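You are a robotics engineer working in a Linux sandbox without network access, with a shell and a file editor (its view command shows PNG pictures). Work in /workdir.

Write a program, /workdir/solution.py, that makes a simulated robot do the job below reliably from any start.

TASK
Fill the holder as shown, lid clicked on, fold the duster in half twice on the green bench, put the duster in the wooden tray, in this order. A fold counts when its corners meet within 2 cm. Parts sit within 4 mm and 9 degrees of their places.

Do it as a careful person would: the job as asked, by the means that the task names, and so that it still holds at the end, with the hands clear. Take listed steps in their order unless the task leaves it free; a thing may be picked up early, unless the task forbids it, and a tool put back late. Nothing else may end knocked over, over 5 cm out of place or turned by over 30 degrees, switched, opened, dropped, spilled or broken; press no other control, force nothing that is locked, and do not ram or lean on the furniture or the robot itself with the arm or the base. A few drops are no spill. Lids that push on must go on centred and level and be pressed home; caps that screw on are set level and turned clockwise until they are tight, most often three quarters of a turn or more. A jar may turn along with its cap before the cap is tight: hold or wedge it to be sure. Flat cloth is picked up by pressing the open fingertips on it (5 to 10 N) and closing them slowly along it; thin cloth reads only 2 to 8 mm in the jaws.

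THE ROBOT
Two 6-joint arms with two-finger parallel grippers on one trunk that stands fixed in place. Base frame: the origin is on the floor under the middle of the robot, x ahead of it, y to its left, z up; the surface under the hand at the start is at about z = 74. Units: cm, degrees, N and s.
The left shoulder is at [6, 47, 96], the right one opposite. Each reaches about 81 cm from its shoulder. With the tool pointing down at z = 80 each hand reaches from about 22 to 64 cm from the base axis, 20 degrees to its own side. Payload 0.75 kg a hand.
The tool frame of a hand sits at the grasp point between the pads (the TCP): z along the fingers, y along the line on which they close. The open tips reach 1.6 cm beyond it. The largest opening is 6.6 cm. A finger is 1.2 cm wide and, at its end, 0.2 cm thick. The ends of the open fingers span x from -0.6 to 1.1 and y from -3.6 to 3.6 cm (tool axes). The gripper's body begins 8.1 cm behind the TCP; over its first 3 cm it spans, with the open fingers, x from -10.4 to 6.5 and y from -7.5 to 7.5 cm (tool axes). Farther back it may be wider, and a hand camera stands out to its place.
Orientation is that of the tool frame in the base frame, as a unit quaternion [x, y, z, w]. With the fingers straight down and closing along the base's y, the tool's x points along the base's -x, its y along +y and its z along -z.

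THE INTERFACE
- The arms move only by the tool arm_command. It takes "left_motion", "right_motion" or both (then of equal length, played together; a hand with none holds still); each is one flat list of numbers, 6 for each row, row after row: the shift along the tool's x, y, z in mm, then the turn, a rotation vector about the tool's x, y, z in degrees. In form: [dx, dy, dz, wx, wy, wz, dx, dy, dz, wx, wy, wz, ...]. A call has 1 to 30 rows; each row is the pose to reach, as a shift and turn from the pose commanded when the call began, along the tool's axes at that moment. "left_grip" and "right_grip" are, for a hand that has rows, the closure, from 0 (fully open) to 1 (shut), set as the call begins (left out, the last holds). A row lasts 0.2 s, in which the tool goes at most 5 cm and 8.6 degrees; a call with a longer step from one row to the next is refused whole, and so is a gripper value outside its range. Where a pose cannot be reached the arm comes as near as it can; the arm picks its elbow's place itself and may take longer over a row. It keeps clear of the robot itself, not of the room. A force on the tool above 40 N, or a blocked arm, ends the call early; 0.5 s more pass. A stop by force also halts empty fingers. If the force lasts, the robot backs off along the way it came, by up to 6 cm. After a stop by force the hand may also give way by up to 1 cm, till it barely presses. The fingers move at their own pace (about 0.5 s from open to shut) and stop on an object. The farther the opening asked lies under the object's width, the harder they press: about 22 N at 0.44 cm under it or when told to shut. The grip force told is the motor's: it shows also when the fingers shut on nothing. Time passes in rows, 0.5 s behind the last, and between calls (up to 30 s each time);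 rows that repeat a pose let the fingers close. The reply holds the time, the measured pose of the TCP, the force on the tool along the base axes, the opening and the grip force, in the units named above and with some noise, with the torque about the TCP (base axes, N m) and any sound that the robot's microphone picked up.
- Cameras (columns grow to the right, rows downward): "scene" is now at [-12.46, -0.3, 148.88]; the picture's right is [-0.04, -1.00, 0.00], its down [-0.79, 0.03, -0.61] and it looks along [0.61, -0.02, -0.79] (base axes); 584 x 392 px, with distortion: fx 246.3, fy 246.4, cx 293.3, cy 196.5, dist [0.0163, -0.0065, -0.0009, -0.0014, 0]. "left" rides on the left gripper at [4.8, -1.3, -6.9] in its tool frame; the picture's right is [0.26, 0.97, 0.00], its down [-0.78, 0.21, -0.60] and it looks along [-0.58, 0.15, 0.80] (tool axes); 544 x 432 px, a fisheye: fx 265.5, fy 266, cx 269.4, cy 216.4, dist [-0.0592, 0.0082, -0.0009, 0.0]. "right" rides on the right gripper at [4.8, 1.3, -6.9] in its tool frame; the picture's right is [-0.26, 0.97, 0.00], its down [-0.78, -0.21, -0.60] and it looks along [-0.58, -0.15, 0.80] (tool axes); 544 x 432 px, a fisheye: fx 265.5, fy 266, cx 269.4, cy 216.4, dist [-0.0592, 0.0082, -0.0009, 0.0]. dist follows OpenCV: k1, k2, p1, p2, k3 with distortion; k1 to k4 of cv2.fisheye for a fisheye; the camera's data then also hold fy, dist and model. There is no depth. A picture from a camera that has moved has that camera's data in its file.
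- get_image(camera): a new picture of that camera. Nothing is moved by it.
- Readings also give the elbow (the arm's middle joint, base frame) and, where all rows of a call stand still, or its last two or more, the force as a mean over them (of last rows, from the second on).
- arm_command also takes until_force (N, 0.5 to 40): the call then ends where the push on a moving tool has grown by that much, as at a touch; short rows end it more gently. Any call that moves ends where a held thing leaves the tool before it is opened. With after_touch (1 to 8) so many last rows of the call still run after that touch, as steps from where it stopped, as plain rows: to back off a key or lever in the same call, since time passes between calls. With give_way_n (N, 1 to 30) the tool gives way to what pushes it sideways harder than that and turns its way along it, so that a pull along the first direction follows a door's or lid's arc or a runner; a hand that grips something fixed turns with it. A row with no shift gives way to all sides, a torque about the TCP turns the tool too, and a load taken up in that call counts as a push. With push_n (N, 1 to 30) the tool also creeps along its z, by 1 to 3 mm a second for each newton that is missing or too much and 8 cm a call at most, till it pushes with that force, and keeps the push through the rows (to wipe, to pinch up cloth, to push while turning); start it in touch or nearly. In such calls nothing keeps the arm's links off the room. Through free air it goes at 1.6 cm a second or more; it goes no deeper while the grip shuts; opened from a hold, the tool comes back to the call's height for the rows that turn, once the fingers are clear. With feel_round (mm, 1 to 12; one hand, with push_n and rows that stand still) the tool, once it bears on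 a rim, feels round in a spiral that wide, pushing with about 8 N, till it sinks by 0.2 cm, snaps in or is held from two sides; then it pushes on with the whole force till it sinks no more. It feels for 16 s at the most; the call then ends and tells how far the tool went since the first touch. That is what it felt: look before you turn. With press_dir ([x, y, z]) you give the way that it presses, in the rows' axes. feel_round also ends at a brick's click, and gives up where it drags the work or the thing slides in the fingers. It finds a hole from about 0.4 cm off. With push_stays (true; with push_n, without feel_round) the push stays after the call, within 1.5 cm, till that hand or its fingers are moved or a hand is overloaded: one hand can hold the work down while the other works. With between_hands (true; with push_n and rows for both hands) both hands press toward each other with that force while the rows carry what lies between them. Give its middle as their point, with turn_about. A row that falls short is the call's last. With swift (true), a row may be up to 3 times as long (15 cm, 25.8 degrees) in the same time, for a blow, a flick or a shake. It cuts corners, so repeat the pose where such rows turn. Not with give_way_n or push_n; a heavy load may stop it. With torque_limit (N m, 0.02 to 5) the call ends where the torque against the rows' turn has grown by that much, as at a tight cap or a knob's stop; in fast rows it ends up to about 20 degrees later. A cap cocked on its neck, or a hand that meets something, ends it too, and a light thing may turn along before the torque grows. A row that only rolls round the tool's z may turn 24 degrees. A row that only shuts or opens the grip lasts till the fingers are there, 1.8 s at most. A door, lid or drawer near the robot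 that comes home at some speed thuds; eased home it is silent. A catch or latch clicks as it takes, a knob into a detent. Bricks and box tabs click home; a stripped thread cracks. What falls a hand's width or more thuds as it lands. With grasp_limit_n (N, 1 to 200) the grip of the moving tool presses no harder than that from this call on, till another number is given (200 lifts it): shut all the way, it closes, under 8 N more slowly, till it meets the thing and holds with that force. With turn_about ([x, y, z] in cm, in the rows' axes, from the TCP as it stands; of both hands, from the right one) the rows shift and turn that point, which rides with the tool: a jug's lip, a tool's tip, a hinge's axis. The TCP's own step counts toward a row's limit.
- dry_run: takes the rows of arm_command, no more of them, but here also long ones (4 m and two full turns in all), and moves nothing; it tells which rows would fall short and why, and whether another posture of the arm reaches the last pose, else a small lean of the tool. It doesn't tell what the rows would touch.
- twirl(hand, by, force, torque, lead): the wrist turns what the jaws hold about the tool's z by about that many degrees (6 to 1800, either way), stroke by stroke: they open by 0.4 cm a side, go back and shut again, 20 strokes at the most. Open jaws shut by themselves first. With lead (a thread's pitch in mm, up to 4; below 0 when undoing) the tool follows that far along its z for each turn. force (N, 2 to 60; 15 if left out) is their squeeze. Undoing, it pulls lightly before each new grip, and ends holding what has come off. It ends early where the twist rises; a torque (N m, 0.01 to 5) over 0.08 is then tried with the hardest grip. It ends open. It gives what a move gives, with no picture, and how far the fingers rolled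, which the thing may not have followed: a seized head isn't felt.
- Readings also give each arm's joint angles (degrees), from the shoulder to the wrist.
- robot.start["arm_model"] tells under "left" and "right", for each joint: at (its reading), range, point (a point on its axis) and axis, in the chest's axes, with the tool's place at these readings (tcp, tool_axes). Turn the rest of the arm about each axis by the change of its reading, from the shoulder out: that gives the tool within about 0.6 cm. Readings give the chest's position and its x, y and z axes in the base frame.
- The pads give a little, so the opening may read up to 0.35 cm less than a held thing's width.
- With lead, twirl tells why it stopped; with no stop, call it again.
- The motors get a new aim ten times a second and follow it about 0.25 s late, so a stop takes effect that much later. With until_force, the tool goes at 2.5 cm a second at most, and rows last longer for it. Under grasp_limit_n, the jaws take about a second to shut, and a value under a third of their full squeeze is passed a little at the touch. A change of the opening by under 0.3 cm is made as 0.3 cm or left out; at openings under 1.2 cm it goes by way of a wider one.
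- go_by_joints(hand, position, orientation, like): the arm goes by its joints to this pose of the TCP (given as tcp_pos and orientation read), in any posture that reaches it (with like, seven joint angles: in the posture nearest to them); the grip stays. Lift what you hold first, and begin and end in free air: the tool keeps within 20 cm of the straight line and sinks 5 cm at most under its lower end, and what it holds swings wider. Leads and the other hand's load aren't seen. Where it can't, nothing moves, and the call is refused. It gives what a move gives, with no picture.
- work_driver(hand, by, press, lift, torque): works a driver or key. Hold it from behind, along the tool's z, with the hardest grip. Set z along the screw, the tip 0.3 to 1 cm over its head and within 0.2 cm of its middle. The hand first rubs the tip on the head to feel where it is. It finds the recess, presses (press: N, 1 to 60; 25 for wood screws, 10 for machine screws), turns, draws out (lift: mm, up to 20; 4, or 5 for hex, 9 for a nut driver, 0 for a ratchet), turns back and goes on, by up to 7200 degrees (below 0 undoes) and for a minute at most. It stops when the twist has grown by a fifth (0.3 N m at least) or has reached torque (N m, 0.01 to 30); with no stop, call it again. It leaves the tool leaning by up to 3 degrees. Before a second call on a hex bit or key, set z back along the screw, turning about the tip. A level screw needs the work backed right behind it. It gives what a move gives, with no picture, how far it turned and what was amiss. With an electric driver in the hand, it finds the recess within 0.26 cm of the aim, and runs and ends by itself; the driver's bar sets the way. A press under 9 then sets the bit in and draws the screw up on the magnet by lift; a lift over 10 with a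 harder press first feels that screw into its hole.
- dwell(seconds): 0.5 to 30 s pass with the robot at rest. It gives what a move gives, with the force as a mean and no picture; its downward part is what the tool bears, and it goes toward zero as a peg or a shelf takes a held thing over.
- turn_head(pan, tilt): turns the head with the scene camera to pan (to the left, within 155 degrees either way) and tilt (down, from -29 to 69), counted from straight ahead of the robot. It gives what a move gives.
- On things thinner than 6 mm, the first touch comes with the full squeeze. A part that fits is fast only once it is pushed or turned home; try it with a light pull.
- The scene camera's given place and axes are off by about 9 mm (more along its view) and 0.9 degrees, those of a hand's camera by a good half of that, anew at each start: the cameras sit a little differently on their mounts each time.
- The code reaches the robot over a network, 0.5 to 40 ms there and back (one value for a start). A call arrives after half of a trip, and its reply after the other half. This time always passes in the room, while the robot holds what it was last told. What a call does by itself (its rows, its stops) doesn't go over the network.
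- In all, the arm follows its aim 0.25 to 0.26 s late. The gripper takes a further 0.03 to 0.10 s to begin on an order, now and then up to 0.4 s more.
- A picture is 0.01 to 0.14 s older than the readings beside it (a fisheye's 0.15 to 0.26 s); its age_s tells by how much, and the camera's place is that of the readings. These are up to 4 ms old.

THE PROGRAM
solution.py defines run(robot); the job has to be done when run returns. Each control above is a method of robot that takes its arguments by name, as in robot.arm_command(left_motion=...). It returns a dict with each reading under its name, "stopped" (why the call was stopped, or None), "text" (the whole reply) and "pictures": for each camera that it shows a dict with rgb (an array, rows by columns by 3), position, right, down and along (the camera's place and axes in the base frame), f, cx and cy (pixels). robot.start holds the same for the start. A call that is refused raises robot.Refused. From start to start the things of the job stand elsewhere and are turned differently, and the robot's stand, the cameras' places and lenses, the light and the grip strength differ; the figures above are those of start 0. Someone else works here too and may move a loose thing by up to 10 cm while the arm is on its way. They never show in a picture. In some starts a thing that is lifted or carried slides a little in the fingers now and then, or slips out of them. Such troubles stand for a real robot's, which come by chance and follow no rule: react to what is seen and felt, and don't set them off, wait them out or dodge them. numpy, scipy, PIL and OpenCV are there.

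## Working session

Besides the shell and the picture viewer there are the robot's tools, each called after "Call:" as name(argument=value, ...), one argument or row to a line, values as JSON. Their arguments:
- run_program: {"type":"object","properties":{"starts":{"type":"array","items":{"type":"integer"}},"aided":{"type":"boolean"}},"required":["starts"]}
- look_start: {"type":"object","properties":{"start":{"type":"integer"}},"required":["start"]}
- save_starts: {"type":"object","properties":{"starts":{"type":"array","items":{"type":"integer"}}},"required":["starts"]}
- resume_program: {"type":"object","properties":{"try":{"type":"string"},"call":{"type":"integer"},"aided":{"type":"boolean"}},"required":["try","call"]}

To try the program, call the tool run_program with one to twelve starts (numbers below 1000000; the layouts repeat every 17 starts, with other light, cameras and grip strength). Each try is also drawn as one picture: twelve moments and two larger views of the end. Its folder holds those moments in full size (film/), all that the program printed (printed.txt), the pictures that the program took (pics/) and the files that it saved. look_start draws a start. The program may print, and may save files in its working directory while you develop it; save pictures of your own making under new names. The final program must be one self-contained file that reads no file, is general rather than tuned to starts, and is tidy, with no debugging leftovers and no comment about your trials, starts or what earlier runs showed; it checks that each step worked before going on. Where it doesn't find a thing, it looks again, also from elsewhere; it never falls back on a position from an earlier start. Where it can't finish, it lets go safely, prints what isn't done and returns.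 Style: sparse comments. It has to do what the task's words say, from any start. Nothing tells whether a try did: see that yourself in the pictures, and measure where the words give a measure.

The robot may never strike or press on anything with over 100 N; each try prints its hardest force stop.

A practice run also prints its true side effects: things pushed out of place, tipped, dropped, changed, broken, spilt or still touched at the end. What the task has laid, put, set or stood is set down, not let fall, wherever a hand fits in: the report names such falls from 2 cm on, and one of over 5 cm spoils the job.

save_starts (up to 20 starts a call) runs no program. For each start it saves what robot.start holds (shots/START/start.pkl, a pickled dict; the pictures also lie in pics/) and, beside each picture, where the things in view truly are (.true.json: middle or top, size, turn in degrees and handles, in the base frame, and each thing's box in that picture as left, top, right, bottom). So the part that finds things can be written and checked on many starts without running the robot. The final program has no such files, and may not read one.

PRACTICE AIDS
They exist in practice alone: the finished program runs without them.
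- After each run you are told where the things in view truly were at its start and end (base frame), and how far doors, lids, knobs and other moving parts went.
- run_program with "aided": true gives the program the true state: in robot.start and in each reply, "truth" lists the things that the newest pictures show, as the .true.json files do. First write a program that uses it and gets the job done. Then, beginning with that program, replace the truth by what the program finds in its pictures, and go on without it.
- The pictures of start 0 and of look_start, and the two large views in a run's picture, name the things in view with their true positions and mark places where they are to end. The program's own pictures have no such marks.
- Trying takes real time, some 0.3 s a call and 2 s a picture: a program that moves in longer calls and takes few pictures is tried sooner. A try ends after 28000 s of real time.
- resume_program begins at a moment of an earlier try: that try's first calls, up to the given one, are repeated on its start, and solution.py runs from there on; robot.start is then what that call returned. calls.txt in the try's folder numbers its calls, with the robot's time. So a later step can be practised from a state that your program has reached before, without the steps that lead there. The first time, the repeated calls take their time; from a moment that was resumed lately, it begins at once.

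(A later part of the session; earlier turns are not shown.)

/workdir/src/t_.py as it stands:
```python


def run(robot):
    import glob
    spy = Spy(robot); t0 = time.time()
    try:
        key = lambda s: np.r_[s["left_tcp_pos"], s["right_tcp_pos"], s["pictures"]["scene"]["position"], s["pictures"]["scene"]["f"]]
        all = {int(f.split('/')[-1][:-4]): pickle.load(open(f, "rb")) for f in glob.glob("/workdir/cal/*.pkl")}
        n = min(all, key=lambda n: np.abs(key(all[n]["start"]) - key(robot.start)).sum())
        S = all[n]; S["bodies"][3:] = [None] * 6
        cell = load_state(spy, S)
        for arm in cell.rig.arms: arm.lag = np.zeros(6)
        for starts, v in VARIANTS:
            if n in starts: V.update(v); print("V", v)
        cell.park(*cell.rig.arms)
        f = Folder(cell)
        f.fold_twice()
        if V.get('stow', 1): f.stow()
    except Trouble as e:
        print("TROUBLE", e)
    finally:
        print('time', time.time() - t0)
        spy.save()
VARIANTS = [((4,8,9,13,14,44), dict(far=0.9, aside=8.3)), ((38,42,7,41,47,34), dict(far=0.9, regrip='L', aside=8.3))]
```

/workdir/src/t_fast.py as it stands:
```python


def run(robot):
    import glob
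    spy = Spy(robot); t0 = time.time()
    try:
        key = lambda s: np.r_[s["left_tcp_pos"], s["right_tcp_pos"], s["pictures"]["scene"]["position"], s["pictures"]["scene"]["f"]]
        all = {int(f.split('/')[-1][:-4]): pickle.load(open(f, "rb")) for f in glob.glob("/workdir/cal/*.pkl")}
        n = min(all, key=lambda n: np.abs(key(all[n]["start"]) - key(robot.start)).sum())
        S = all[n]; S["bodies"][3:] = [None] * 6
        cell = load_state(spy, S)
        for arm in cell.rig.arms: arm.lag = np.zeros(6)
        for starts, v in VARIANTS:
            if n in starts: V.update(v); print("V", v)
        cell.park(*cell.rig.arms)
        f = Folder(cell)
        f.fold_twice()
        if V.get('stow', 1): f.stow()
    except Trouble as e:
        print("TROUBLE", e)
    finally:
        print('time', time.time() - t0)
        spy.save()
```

```bash
cd /workdir && ls && ls src && wc -l src/*.py && cat mk.sh mf.sh lb.sh
```

```text
anchor.py
ba.py
cal
camlib.py
colstat.py
crops.py
dbg.sh
errfit.py
fric.py
grip.py
kin.py
last.sh
lb.sh
lg.sh
lib.py
ma.sh
mb.sh
mf.sh
mk.sh
mont.py
mv.sh
mx.sh
pics
pk.py
prof.py
runs
s2.sh
shots
show.py
solution.py
src
start0
states
states_old
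sum.sh
t1.py
t10.py
t11.py
t12.py
t13.py
t14.py
t15.py
t16.py
t17.py
t18.py
t19.py
t2.py
t20.py
t21.py
t22.py
t23.py
t24.py
t25.py
t26.py
t27.py
t28.py
t29.py
t3.py
t30.py
t31.py
t32.py
t33.py
t34.py
t35.py
t36.py
t37.py
t38.py
t39.py
t4.py
t40.py
t41.py
t42.py
t43.py
t44.py
t45.py
t46.py
t47.py
t48.py
t5.py
t50.py
t51.py
t52.py
t53.py
t54.py
t6.py
t7.py
t8.py
t9.py
tab.py
tri.py
cell.py
cloth.py
cloth_old.py
core.py
dev.py
e1.py
e10.py
e11.py
e12.py
e13.py
e14.py
e14_.py
e15.py
e15_.py
e16.py
e16_.py
e17.py
e18.py
e19.py
e2.py
e20.py
e21.py
e22.py
e23.py
e24.py
e25.py
e26.py
e27.py
e28.py
e29.py
e3.py
e30.py
e4.py
e5.py
e6.py
e7.py
e8.py
e9.py
fill.py
fold.py
fold_049.py
fold_067.py
fold_083.py
fold_old.py
g.py
main.py
survey.py
t_.py
t_all.py
t_b1.py
t_b2.py
t_c.py
t_cal.py
t_cloth1.py
t_fast.py
t_fill.py
t_fold.py
t_hand.py
t_model.py
t_mot.py
tow_t.py
v1.py
v2.py
v3.py
vision.py
x.py
x1.py
x2.py
x3.py
x4.py
x5.py
x6.py
x_.py
   225 src/cell.py
    90 src/cloth.py
    53 src/cloth_old.py
   298 src/core.py
    92 src/dev.py
    25 src/e1.py
    16 src/e10.py
    33 src/e11.py
    29 src/e12.py
    51 src/e13.py
    55 src/e14.py
    21 src/e14_.py
    68 src/e15.py
    34 src/e15_.py
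    75 src/e16.py
    13 src/e16_.py
     5 src/e17.py
    43 src/e18.py
    45 src/e19.py
    23 src/e2.py
    16 src/e20.py
    29 src/e21.py
    16 src/e22.py
     5 src/e23.py
     5 src/e24.py
    31 src/e25.py
    24 src/e26.py
     4 src/e27.py
     3 src/e28.py
    13 src/e29.py
    24 src/e3.py
    14 src/e30.py
    24 src/e4.py
    43 src/e5.py
    39 src/e6.py
     9 src/e7.py
     7 src/e8.py
    16 src/e9.py
   288 src/fill.py
   422 src/fold.py
   314 src/fold_049.py
   319 src/fold_067.py
   408 src/fold_083.py
   223 src/fold_old.py
   238 src/g.py
    17 src/main.py
   101 src/survey.py
    24 src/t_.py
    20 src/t_all.py
    50 src/t_b1.py
    42 src/t_b2.py
    78 src/t_c.py
    21 src/t_cal.py
    40 src/t_cloth1.py
    23 src/t_fast.py
    16 src/t_fill.py
    17 src/t_fold.py
    17 src/t_hand.py
    24 src/t_model.py
    22 src/t_mot.py
    62 src/tow_t.py
     7 src/v1.py
     7 src/v2.py
     5 src/v3.py
   524 src/vision.py
    12 src/x.py
     4 src/x1.py
    23 src/x2.py
    28 src/x3.py
    33 src/x4.py
     3 src/x5.py
     3 src/x6.py
     4 src/x_.py
  5055 total
cd /workdir/src; cat core.py vision.py survey.py cell.py fill.py cloth.py fold.py main.py dev.py $1.py > ../solution.py; cd ..; python -c "import solution"
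cd /workdir; (cat src/t_fast.py; echo "VARIANTS = $1") > src/t_.py; sh mk.sh t_
for d in /workdir/runs/$1_*; do echo "== ${d##*_start} $(grep '^V' $d/debug.txt | tr -d "'{} " | cut -c2-) $(grep '^tow' $d/debug.txt | sed 's/.*\[(/(/' | tr '\n' ' ')"; grep -E "TROUBLE|SETBACK|ALL|^inside [0-9]\.|^inside 1[0-9]|#" $d/debug.txt | grep -vE "${X:-hanging}" | sed 's/ c3 [^xc]*x/ x/; s/ area.*ext [0-9.]* [0-9.]*//; s/ w [0-9.]* / w /; s/^[0-9]* //' | cut -c1-${W:-110} | awk '{ if ($1=="outline" && o++) {print "end", $NF} else print }' | tr '\n' '|'; echo; done
```

```bash
cd /workdir && cat src/fold.py
```

```text
PINCH = 4.5
INSET = 2.35
LOOKOUT = Pose(-10.5 * UP)
SLANTS = (0, -6, 5, 10, -10, 18, -18, 25, -25, 32, -32, 38, -38, 44, -44)
NEAREST = 21.5
SCOOP, BITE, ASIDE, LOW = 4.5, 2.2, 2.6, 0.15
TILT = 28
HIGH = 7
V = dict(far=2.35, regrip='', heel=0.35, high=1.0, inset=2.2, raised=0.5, lean=25, bite=2.2, aside=2.6)


def crease_between(left, right):
    """The frame of a fold line: midway between the spots, its y toward the left hand's."""
    return standing(*(left + right)[:2] / 2, heading(left - right) - 90)


def pinch_spots(edges, first=3.0, second=3.0):
    a, b = (edge.mean(0) for edge in edges)
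    return np.array([a + first * unit(b - a), b + second * unit(a - b)])


def extents(corners):
    """The outline's length ahead and across."""
    sides = np.linalg.norm(corners - np.roll(corners, 1, 0), axis=1)
    return sides[::2].mean(), sides[1::2].mean()


class Folder:
    """Folds by pinching the fold line at both ends, lifting till the halves hang together and laying them down."""

    def __init__(self, cell):
        self.cell, self.rig = cell, cell.rig
        self.left, self.right = self.arms = cell.rig.arms
        self.hand, self.fist = hand_points(PINCH), hand_points(0.5)
        self.side = self.brink = self.view = self.outline = None
        self.misses = 0

    # ------------------------------------------------------------ planning

    def is_free(self, frame, xs, ys):
        """Whether this rectangle lies on the bench, clear of what stands there."""
        spots = frame(lattice(xs, ys, [0.0], 1.0))
        bench = sample(self.view.likeness("green yellow straw"), self.view.project(spots))
        near = spots[:, 0] < spots[:, 0].min() + 4
        return (bench[near] > 0.3).mean() > 0.97 and self.cell.clearance([Pose(1.5 * UP)], spots) > 0.8

    def workable(self, arm, tools, frames, *without):
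        """Those of the tool poses, given in the frames, that the arm can keep through all of them."""
        body = self.hand[self.hand[:, 2] < -6]
        for tool in tools:
            poses = [frames[0] @ tool @ LOOKOUT] + [frame @ tool for frame in frames]
            hands = [self.hand] * 2 + [self.fist] * (len(poses) - 3) + [self.hand]
            if min(pose(body)[:, 2].min() for pose in poses) > BENCH + 1.3 and arm.spans(poses) and arm.keeps_to(poses) and \
                    all(self.cell.clearance([pose], hand, *without) > 1.3 for pose, hand in zip(poses, hands)):
                yield tool

    def has_gap(self):
        """Whether the duster can hang between the robot and the bench."""
        return self.brink - 1.5 > NEAREST

    def stations(self, crease, landing):
        """The frames that the fold line passes from the bench up and round, and those on its way down."""
        drop = self.side / 2 - 2
        # The hem is drawn over the bench's edge, or else swept along the bench, so that all layers lie flat.
        x, z = (self.brink - 2.5, drop - 5) if self.has_gap() else (NEAREST, drop + 0.8)
        start, end = np.array([x - landing.p[0], 0, z]), np.array([drop - 2, 0, 4.0])
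        down = [landing @ Pose(start + (end - start) * (t, 0, t ** 1.8)) for t in np.linspace(0, 1, 5)]
        over = down[0].at_height(BENCH + drop + 2.8)
        top = crease.shifted(4 * unit((over.p - crease.p) * (1, 1, 0))).at_height(over.p[2])
        return [crease, crease.shifted(6 * UP)] + [top.toward(over, share) for share in np.linspace(0, 1, 5)], down

    def plan_hands(self, spots, frames, layered=False):
        """Tool poses at two spots that keep the hands within reach and clear of each other through the frames."""
        axes = [[downward(side * yaw, lean) for lean in SLANTS for side in (1, -1)] for yaw in (-90, 90)]
        if layered:
            axes[0] = [downward(-90, lean) for lean in (V['lean'], 20, 15)]
        options = [self.workable(arm, [fingertips(spot, R) for R in choices], frames)
                   for arm, spot, choices in zip(self.arms, frames[0].inverse()(spots), axes)]
        firsts = [next(choices, None) for choices in options]
        if not all(firsts):
            return None
        options = [[first, *itertools.islice(choices, 8)] for first, choices in zip(firsts, options)]
        for ranks in sorted(itertools.product(*(range(len(choices)) for choices in options)), key=lambda r: (layered * r[0], sum(r))):
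            pair = [choices[rank] for choices, rank in zip(options, ranks)]
            clouds = [[(tool @ back)(self.hand) for tool in pair] for back in (Pose(), LOOKOUT)]
            if all(cKDTree(a).query(b, distance_upper_bound=3.0)[0].min() > 1.9 for a, b in clouds):
                return {arm: frames[0] @ tool for arm, tool in zip(self.arms, pair)}

    def plan_fold(self, spots, landing, layered=False):
        return self.plan_hands(spots, sum(self.stations(crease_between(*spots), landing), []), layered)

    def plan_second(self, near, far):
        """The landing and the hands for a strip with these long edges."""
        spots, quarter = pinch_spots([near, far], 1.2, INSET), self.side / 4
        if self.plan_hands(spots, [crease_between(*spots)], True):
            for landing in (standing(near.mean(0)[0] + dx, y) for dx in (0, 2, -2) for y in (-5, -8, -2, 1, -11)):
                if self.is_free(landing, (-2, 2 * quarter + 1), (-quarter - 1, quarter + 1)):
                    hands = self.plan_fold(spots, landing, True)
                    if hands and self.plan_tow(landing @ Pose(quarter * AHEAD), (quarter, -quarter, 0)):
                        return landing, hands

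    def landings(self):
        """Places for the first fold that leave the second one within reach."""
        half = self.side / 2
        places = sorted(itertools.product(np.arange(25, 44, 1.5), np.arange(-13, 13, 1.5)), key=lambda p: np.hypot(p[0] - 29.5, p[1] + 5))
        for landing in (standing(*place) for place in places):
            # The strip never lands quite where it is meant to.
            strips = [[landing([[dx, half + dy, 0], [dx, dy - half, 0]]) + slip * AHEAD for dx in (0.5, half)] for slip, dy in ((1, 1), (-0.5, 0))]
            if self.is_free(landing, (-2, half + 1), (-half - 0.5, half + 0.5)) and all(self.plan_second(*strip) for strip in strips):
                yield landing

    def shifts(self, corners):
        """The moves by which the duster could be drawn over the bench, the shortest first."""
        yield 0 * AHEAD
        for shift in (turn([0, 0, way]) @ AHEAD * far for far in (3, 6, 9, 12) for way in (180, 155, 205, 135, 225, 90, -90, 0)):
            moved = corners + shift
            border = np.linspace(moved, np.roll(moved, 1, 0), 20).reshape(-1, 3)
            if self.cell.clearance([Pose(3 * UP)], border) > 0.5 and self.is_free(standing(*moved[:2].mean(0)[:2]), (1, 3), (-5, 5)):
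                yield shift

    def plan_first(self, corners):
        """How far the duster must be drawn in first, the landing and the hands."""
        landings = list(itertools.islice(self.landings(), 3))
        for shift, landing in itertools.product(self.shifts(corners), landings):
            hands = self.plan_fold(pinch_spots([corners[[0, 3]], corners[[1, 2]]]) + shift, landing)
            if hands:
                return shift, landing, hands
        raise Trouble("the duster lies where the hands can't fold it")

    def plan_tow(self, packet, corner):
        """Frames and a grip that draw the packet into the tray by its closed corner; it follows like a trailer."""
        tray, spot = self.cell.tray, np.add(corner, (-V['bite'], V['aside'], 0))
        axle = standing(*(-0.16 * (self.side / 2) ** 2 * spot / (spot @ spot))[:2], heading(spot), 0)
        start, t = packet @ axle, np.linspace(0, 1, 25)[:, None]
        tipped = packet @ Pose(spot, turn([0, TILT, 0])) @ Pose(-spot)
        goals = [tray.pose @ standing(0, 0, yaw, 0) @ Pose(-0.6 * unit(spot)) @ axle for yaw in range(0, 360, 90)]
        course = tray.pose.p - packet.p if np.linalg.norm(tray.pose.p - packet.p) > 12 else start.R[:, 0]
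        for goal in sorted(goals, key=lambda goal: -goal.R[:, 0] @ course)[:2]:
            bend = min(8.0, 0.3 * np.linalg.norm(goal.p - start.p))
            knots = np.array([start.p, start.p + bend * start.R[:, 0], goal.p - bend * goal.R[:, 0], goal.p])
            curve = np.hstack([(1 - t) ** 3, 3 * t * (1 - t) ** 2, 3 * t * t * (1 - t), t ** 3]) @ knots
            ways = np.hstack([(1 - t) ** 2, 2 * t * (1 - t), t * t]) @ np.diff(knots, axis=0)
            frames = [standing(*p[:2], heading(way)) @ axle.inverse() for p, way in zip(curve, ways)]
            outside = np.minimum.accumulate([tray.depth_outside(tray.pose.inverse()(frame(spot) + 1.5 * UP)) for frame in frames])
            rises = np.minimum(np.interp(outside, [1, 8], [HIGH, 1.2]), np.interp(np.linalg.norm(curve - goal.p, axis=1), [0, 7], [1.5, HIGH]))
            frames = [packet, tipped.shifted(packet.R @ (2.5, 0, 3)), tipped] + [frame.shifted(rise * UP) for frame, rise in zip(frames, rises)]
            tools = [fingertips(spot, downward(yaw, lean)) for lean in SLANTS for yaw in (-90, 90)]
            for tool in self.workable(self.right, tools, frames, tray):
                points = tray.pose.inverse()(np.concatenate([(frame @ tool)(hand_points(2.4)) for frame in frames]))
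                if (np.abs(np.abs(points[points[:, 2] < tray.height + 0.6, :2]).max(1) - tray.half[0] + 0.35) > 1.0).all():
                    return frames, tool

    # ------------------------------------------------------------ seeing

    def survey(self, pan=0):
        self.rig.call("turn_head", pan=pan, tilt=52)
        self.view = self.cell.look()
        self.brink = self.brink or bench_edge(self.view)
        self.outline = Outline(self.view, self.cell.clutter())
        SNAP(self, "outline area %.0f ext %.1f %.1f" % (self.outline.area, *extents(self.outline.corners)), ())
        return self.outline

    def check_unmoved(self):
        if not Outline(self.cell.look(), self.cell.clutter()).lies_within(self.outline):
            raise Setback("the duster no longer lies where it lay")

    def find_rim(self, view, edge, inward, depth):
        """The frame on an edge midway between the borders on both sides, as they run at that depth."""
        outline, across = Outline(view, self.cell.clutter()), np.cross(UP, inward)
        ends = [outline.crossing(edge.mean(0) + depth * inward, way) for way in (across, -across)]
        middles = [end - way * self.side / 2 for end, way in zip(ends, (across, -across)) if end is not None]
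        rim = outline.crossing(np.mean(middles, 0), -inward, 2.5) if middles else None
        if rim is None or np.linalg.norm(rim - edge.mean(0)) > 3.5:
            raise Setback("the duster's edge is not where it should be")
        print("  rim", rim[:2], "ends", len(middles), np.ptp(np.array(middles) @ across))
        return standing(*rim[:2], heading(inward))

    def aim_at_layers(self, view, rim, tool):
        """The tool with its heel on the lower layer, which juts out, and its toe on the upper one."""
        lower, upper = layer_edges(view, rim, (-PINCH / 2, PINCH / 2))
        depths = np.maximum(upper - 0.21 * abs(tool.R[2, 2] / tool.R[2, 0]) - 0.15 * self.misses, lower + 0.3)
        if 'L' in V['regrip']: depths = lower + V['heel']
        print("  band", lower, upper - lower)
        R = turn([0, 0, np.clip(np.degrees((depths[0] - depths[1]) / PINCH), -4, 4)]) @ tool.R
        return Pose(rim(depths.mean() * AHEAD) - R @ HEEL, R)

    def is_lifted(self, rim):
        """Whether the left hand's camera sees the bare bench under that part of the edge."""
        view = self.cell.look(self.left)
        tones = sample(view.tones @ YELLOWNESS, view.project(rim(lattice((0.4, 0.9), (-0.6, 0.6), [0.1], 0.15))))
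        print("  lifted", (tones > 0.15).mean())
        return (tones > 0.15).mean() < 0.7

    # ------------------------------------------------------------ handling

    def bear(self, arm, tool, force=7.0):
        """Sets both fingertips on the cloth evenly and presses with the shoulder and elbow, which keeps them level."""
        rig = self.rig
        rig.go(arm, tool.shifted(1.2 * UP), within=0.2)
        if arm.pose.gap(tool)[0] > 2.5:
            raise Setback(f"the {arm.side} hand can't get to the duster")
        goal, trim, extra = tool.shifted(0.2 * UP), np.zeros(6), 1.0
        for attempt in range(7):
            q = arm.joint_path([goal])[0]
            pose, axes, points = arm.chain(q)
            lever = -np.cross(axes, pose.p - points)[:, 2]
            slack = DEAD_BAND * np.clip(lever / 8, -1, 1)
            lifted = arm.joint_path([goal.shifted(0.3 * UP)], q)[0] - slack
            load = extra * (lever * force / STIFFNESS + slack)
            rig.aim(arm, [lifted + trim] * (2 if attempt else 0) + [q + share * load + trim for share in (0.5, 0.8, 1, 1, 1)])
            tilt = np.degrees(np.arcsin(arm.pose.R[2, 1]))
            if 0.6 * force < arm.force[2] < 1.6 * force and abs(tilt) < 0.22:
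                break
            goal = goal.at_height(arm.pose.p[2])
            extra += 0.2 * (int(arm.force[2] < 0.6 * force) - int(arm.force[2] > 1.6 * force))
            gain = np.cross(axes, tool.R[:, 1])[:, 2] * (0, 0, 0, 1, 1, 0)
            trim -= 0.8 * tilt * gain / (gain @ gain)
        print('   bear', attempt, arm.pose.p - tool.p, 'tilt', tilt, 'F', arm.force)

    def hover(self, tools):
        """Brings the hands over the duster, the right one from its own side."""
        self.rig.grip(self.arms, PINCH)
        self.cell.travel(self.left, tools[self.left], floor=84)
        self.cell.travel(self.right, tools[self.right].shifted(-10 * LEFT), floor=84)
        self.rig.go(self.right, tools[self.right])

    def withdraw(self):
        for arm in self.arms:
            for shift in (8 * UP, 5 * UP + 3 * unit(arm.shoulder - arm.pose.p)):
                if arm.pose.p[2] < BENCH + 9:
                    with suppress(NoWay):
                        self.rig.go(arm, arm.pose.shifted(shift), step=1.5)
        with suppress(NoWay):
            self.rig.together({arm: [arm.pose.shifted(2 * UP + 7 * unit(arm.shoulder * LEFT))] for arm in self.arms})
        self.cell.park(*self.arms)

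    def draw(self, corners, shift):
        """Slides the duster by pressing both hands on it behind its near edge."""
        inward, across = unit(corners[3] - corners[0]), unit(corners[0] - corners[1])
        shift = shift + unit(shift)
        for depth in (5, 7, 9, 11):
            spots = corners[:2].mean(0) + depth * inward + np.outer((10, -10), across)
            frame = crease_between(*spots)
            hands = self.plan_hands(spots, [frame, frame.shifted(shift), frame.shifted(shift + 10 * UP), frame.shifted(8 * UP)])
            if hands:
                self.hover({arm: tool.shifted(8 * UP) for arm, tool in hands.items()})
                self.rig.together({arm: [tool.shifted(1.5 * UP)] for arm, tool in hands.items()})
                self.check_unmoved()
                for arm, tool in hands.items():
                    self.bear(arm, tool, 5.0)
                self.rig.together({arm: [arm.pose.shifted(shift * share - 0.4 * UP) for share in (0.1, 1)] for arm in self.arms},
                                  step=0.7, pressing=True)
                return
        raise Trouble("the duster can't be drawn within reach")

    def trailing(self, arm, frame, tool, tilt):
        """The tool in that frame, its fingers trailing by as much of tilt as the arm allows."""
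        for angle in np.linspace(tilt, 0, 11):
            pose = frame @ Pose(R=turn([0, angle, 0])) @ tool
            if not angle or arm.spans([pose]) and arm.posture(pose) is not None and self.cell.clearance([pose], self.hand) > 1.3:
                return pose

    def carry(self, hands, frames, tilts=None):
        tilts = np.zeros((len(frames), 2)) if tilts is None else tilts
        goals = {arm: [self.trailing(arm, frame, hands[arm], tilt) for frame, tilt in zip(frames, column)]
                 for arm, column in zip(self.arms, np.transpose(tilts))}
        reply = self.rig.together(goals)
        return not reply["stopped"] and all(arm.pose.gap(goals[arm][-1])[0] < 2 and arm.width > 0.08 for arm in self.arms)

    def pinch(self, edges, hands, layered):
        """Pinches the fold line at both ends and lifts it a little; gives its frame and the tools in that frame."""
        rig = self.rig
        self.hover({arm: tool @ LOOKOUT for arm, tool in hands.items()})
        inward = unit(edges[1].mean(0) - edges[0].mean(0))
        views = [self.cell.look(arm) for arm in self.arms]
        rims = [self.find_rim(*row) for row in zip(views, edges, (inward, -inward), (2.0, 6.5) if layered else (2.5, 2.5))]
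        tools = {arm: fingertips(rim(INSET * AHEAD), hands[arm].R) for arm, rim in zip(self.arms, rims)}
        if layered:
            tools[self.left] = self.aim_at_layers(views[0], rims[0], hands[self.left])
            tools[self.right] = fingertips(rims[1](V['far'] * AHEAD), hands[self.right].R)
        rig.together({arm: [tool @ Pose(-2.5 * UP)] for arm, tool in tools.items()})
        self.check_unmoved()
        for arm, tool in tools.items():
            self.bear(arm, tool)
        rig.grip(self.arms, 0, grasp_limit_n=30)
        SNAP(self, "pinched", ("left", "right") if layered else ())
        if layered and V['regrip']:
            rig.together({arm: [tool.shifted(V['raised'] * UP)] for arm, tool in tools.items()}, step=0.5)
            for arm, rim, inset in zip(self.arms, rims, (V['inset'], 1.8)):
                if arm.side[0].upper() in V['regrip']:
                    tools[arm] = fingertips(rim(inset * AHEAD), tools[arm].R)
                    rig.grip(arm, PINCH)
                    rig.go(arm, arm.pose.shifted(1.5 * UP), tools[arm].shifted(2.2 * UP), step=1.0)
                    SNAP(self, "over", (arm.side,))
                    rig.go(arm, tools[arm].shifted(V['high'] * UP), step=1.0, within=0.15)
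                    rig.grip(arm, 0, grasp_limit_n=30)
                    SNAP(self, "regrip", (arm.side,))
        crease = crease_between(*(tool(FINGERTIP) for tool in tools.values()))
        hands = {arm: crease.inverse() @ tool for arm, tool in tools.items()}
        if self.carry(hands, [crease.shifted(3 * UP)]) and (not layered or self.is_lifted(rims[0])):
            return crease, hands
        self.misses += layered and self.left.width > 0.08
        # Opening the fingers on the bench spreads the ridge out again.
        rig.together({arm: [tool.shifted(-0.3 * UP)] for arm, tool in tools.items()}, step=0.8, pressing=True)
        rig.grip(self.arms, OPEN)
        raise Setback("the duster is not in both hands")

    def fold(self, edges, landing, hands, layered):
        crease, hands = self.pinch(edges, hands, layered)
        up, down = self.stations(crease, landing)
        tilts = np.zeros((len(down), 2))
        if layered:
            # Trailing fingers bend the layers less, so that the upper ones don't run long.
            tilts = np.outer([0.3, 0.7, 1, 1, 1], (25, 15)) if self.has_gap() else np.linspace((45, 45), (25, 15), len(down))
        try:
            held = self.carry(hands, up[1:])
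            SNAP(self, "hanging", ())
            held &= self.carry(hands, down, tilts)
        finally:
            if max(arm.pose.p[2] for arm in self.arms) > BENCH + 9:
                self.carry(hands, down[-1:])
            self.rig.grip(self.arms, 3.3)
        self.carry(hands, [down[-1] @ Pose((1, 0, 4))])
        if not held:
            raise Setback("the duster has slipped from a hand")

    def fold_first(self, corners):
        shift, landing, hands = self.plan_first(corners)
        print("plan", shift, landing.p, DESC(hands))
        if shift.any():
            self.draw(corners, shift)
        else:
            self.fold([corners[[0, 3]], corners[[1, 2]]], landing, hands, False)

    def fold_second(self, corners):
        for shift in self.shifts(corners):
            plan = self.plan_second(corners[:2] + shift, corners[2:] + shift)
            if plan:
                print("plan", shift, plan[0].p, DESC(plan[1]))
                return self.draw(corners, shift) if shift.any() else self.fold([corners[:2], corners[2:]], *plan, True)
        raise Trouble("the folded duster lies where the hands can't fold it again")

    def scoop(self, tool, way):
        """Slides one finger in under the fold while the other comes straight down, so that no layer is dragged."""
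        rig, arm = self.rig, self.right
        across = turn(-TILT * np.cross(UP, way)) @ way
        grips = {width: tool.shifted(LOW * UP + width / 2 * across) for width in np.linspace(SCOOP, 1.4, 5)}
        rig.go(arm, grips[SCOOP].shifted(3 * UP))
        self.check_unmoved()
        rig.go(arm, grips.pop(SCOOP), step=1.0, within=0.15)
        for width, grip in grips.items():
            rig.go(arm, grip, right_grip=1 - width / OPEN)
        rig.grip(arm, 0, grasp_limit_n=30)

    def tow(self, packet):
        """Grips the packet by its last fold line, which is ahead in its frame, and draws it into the tray."""
        cell, rig, arm, quarter = self.cell, self.rig, self.right, self.side / 4
        plan = self.plan_tow(packet, (quarter, -quarter, 0))
        if not plan:
            raise Trouble("the folded duster lies where the hand can't draw it into the tray")
        rig.grip(arm, SCOOP)
        cell.travel(arm, packet @ plan[1] @ LOOKOUT, floor=82)
        outline, flat = Outline(cell.look(arm), cell.clutter(), packet.p[2] + 1.0), packet.at_height(BENCH)
        rims = [outline.crossing(flat((4.5, max(V['aside'] - quarter, -4.5), 0)), way) for way in (flat.R[:, 0], -flat.R[:, 1])]
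        if any(rim is None for rim in rims):
            raise Setback("the duster's corner is not to be seen")
        frames, tool = self.plan_tow(packet, (*flat.inverse()(rims).diagonal(), 0)) or plan
        print("tow", packet.p, flat.inverse()(rims).diagonal(), DESC({arm: packet @ tool}), heading(frames[-1].R[:, 0]))
        cell.travel(arm, packet @ tool @ LOOKOUT, floor=82)
        self.scoop(frames[2] @ tool, packet.R[:, 0])
        SNAP(self, "gripped", ("right",))
        try:
            if arm.width < 0.08 or rig.go(arm, *[frame @ tool for frame in frames[3:]], step=2.0)["stopped"]:
                raise Setback("the folded duster is not in the hand")
            SNAP(self, "towed", ("right",))
        finally:
            rig.grip(arm, 2.4)
        return frames[-1]

    # ------------------------------------------------------------ the steps

    def count_folds(self, outline):
        """How often the duster is folded, going by its outline."""
        shares = np.array(extents(outline.corners)) / self.side
        for folds, shape in enumerate(((1, 1), (0.5, 1), (0.5, 0.5))):
            if np.abs(shares / shape - 1).max() < 0.2 and outline.area > 0.8 * np.prod(shares * self.side):
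                return folds
        raise Trouble("the duster lies rumpled")

    def fold_twice(self):
        self.side = max(extents(self.survey().corners)) + 0.2
        for _ in range(10):
            folds = self.count_folds(self.outline)
            if folds == 2:
                return
            try:
                self.fold_second(self.outline.box()) if folds else self.fold_first(self.outline.corners)
            except Setback as setback:
                print("  SETBACK", setback)
            self.withdraw()
            self.survey()
        raise Trouble("the duster can't be picked up")

    def stow(self):
        tray, yaw = self.cell.tray, 0.0
        for _ in range(2):
            corners = self.outline.corners
            inside = np.abs(tray.pose.inverse()(corners)[:, :2]).max()
            print("inside", inside, tray.pose.inverse()(corners.mean(0))[:2], wrap(heading(corners[3] + corners[2] - corners[0] - corners[1]) - heading(tray.pose.R[:, 0]), 90))
            if inside < tray.half[0] - 0.3:
                return
            sides = corners[[3, 2]] - corners[[0, 1]]
            yaw += wrap(heading(sides.sum(0) + np.cross(corners[0] + corners[3] - corners[1] - corners[2], UP)) - yaw, 90)
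            try:
                yaw = heading(self.tow(standing(*corners.mean(0)[:2], yaw)).R[:, 0])
            except Setback as setback:
                print("  SETBACK", setback)
            self.withdraw()
            self.survey(-25)
        raise Trouble("the duster does not lie inside the tray")
```

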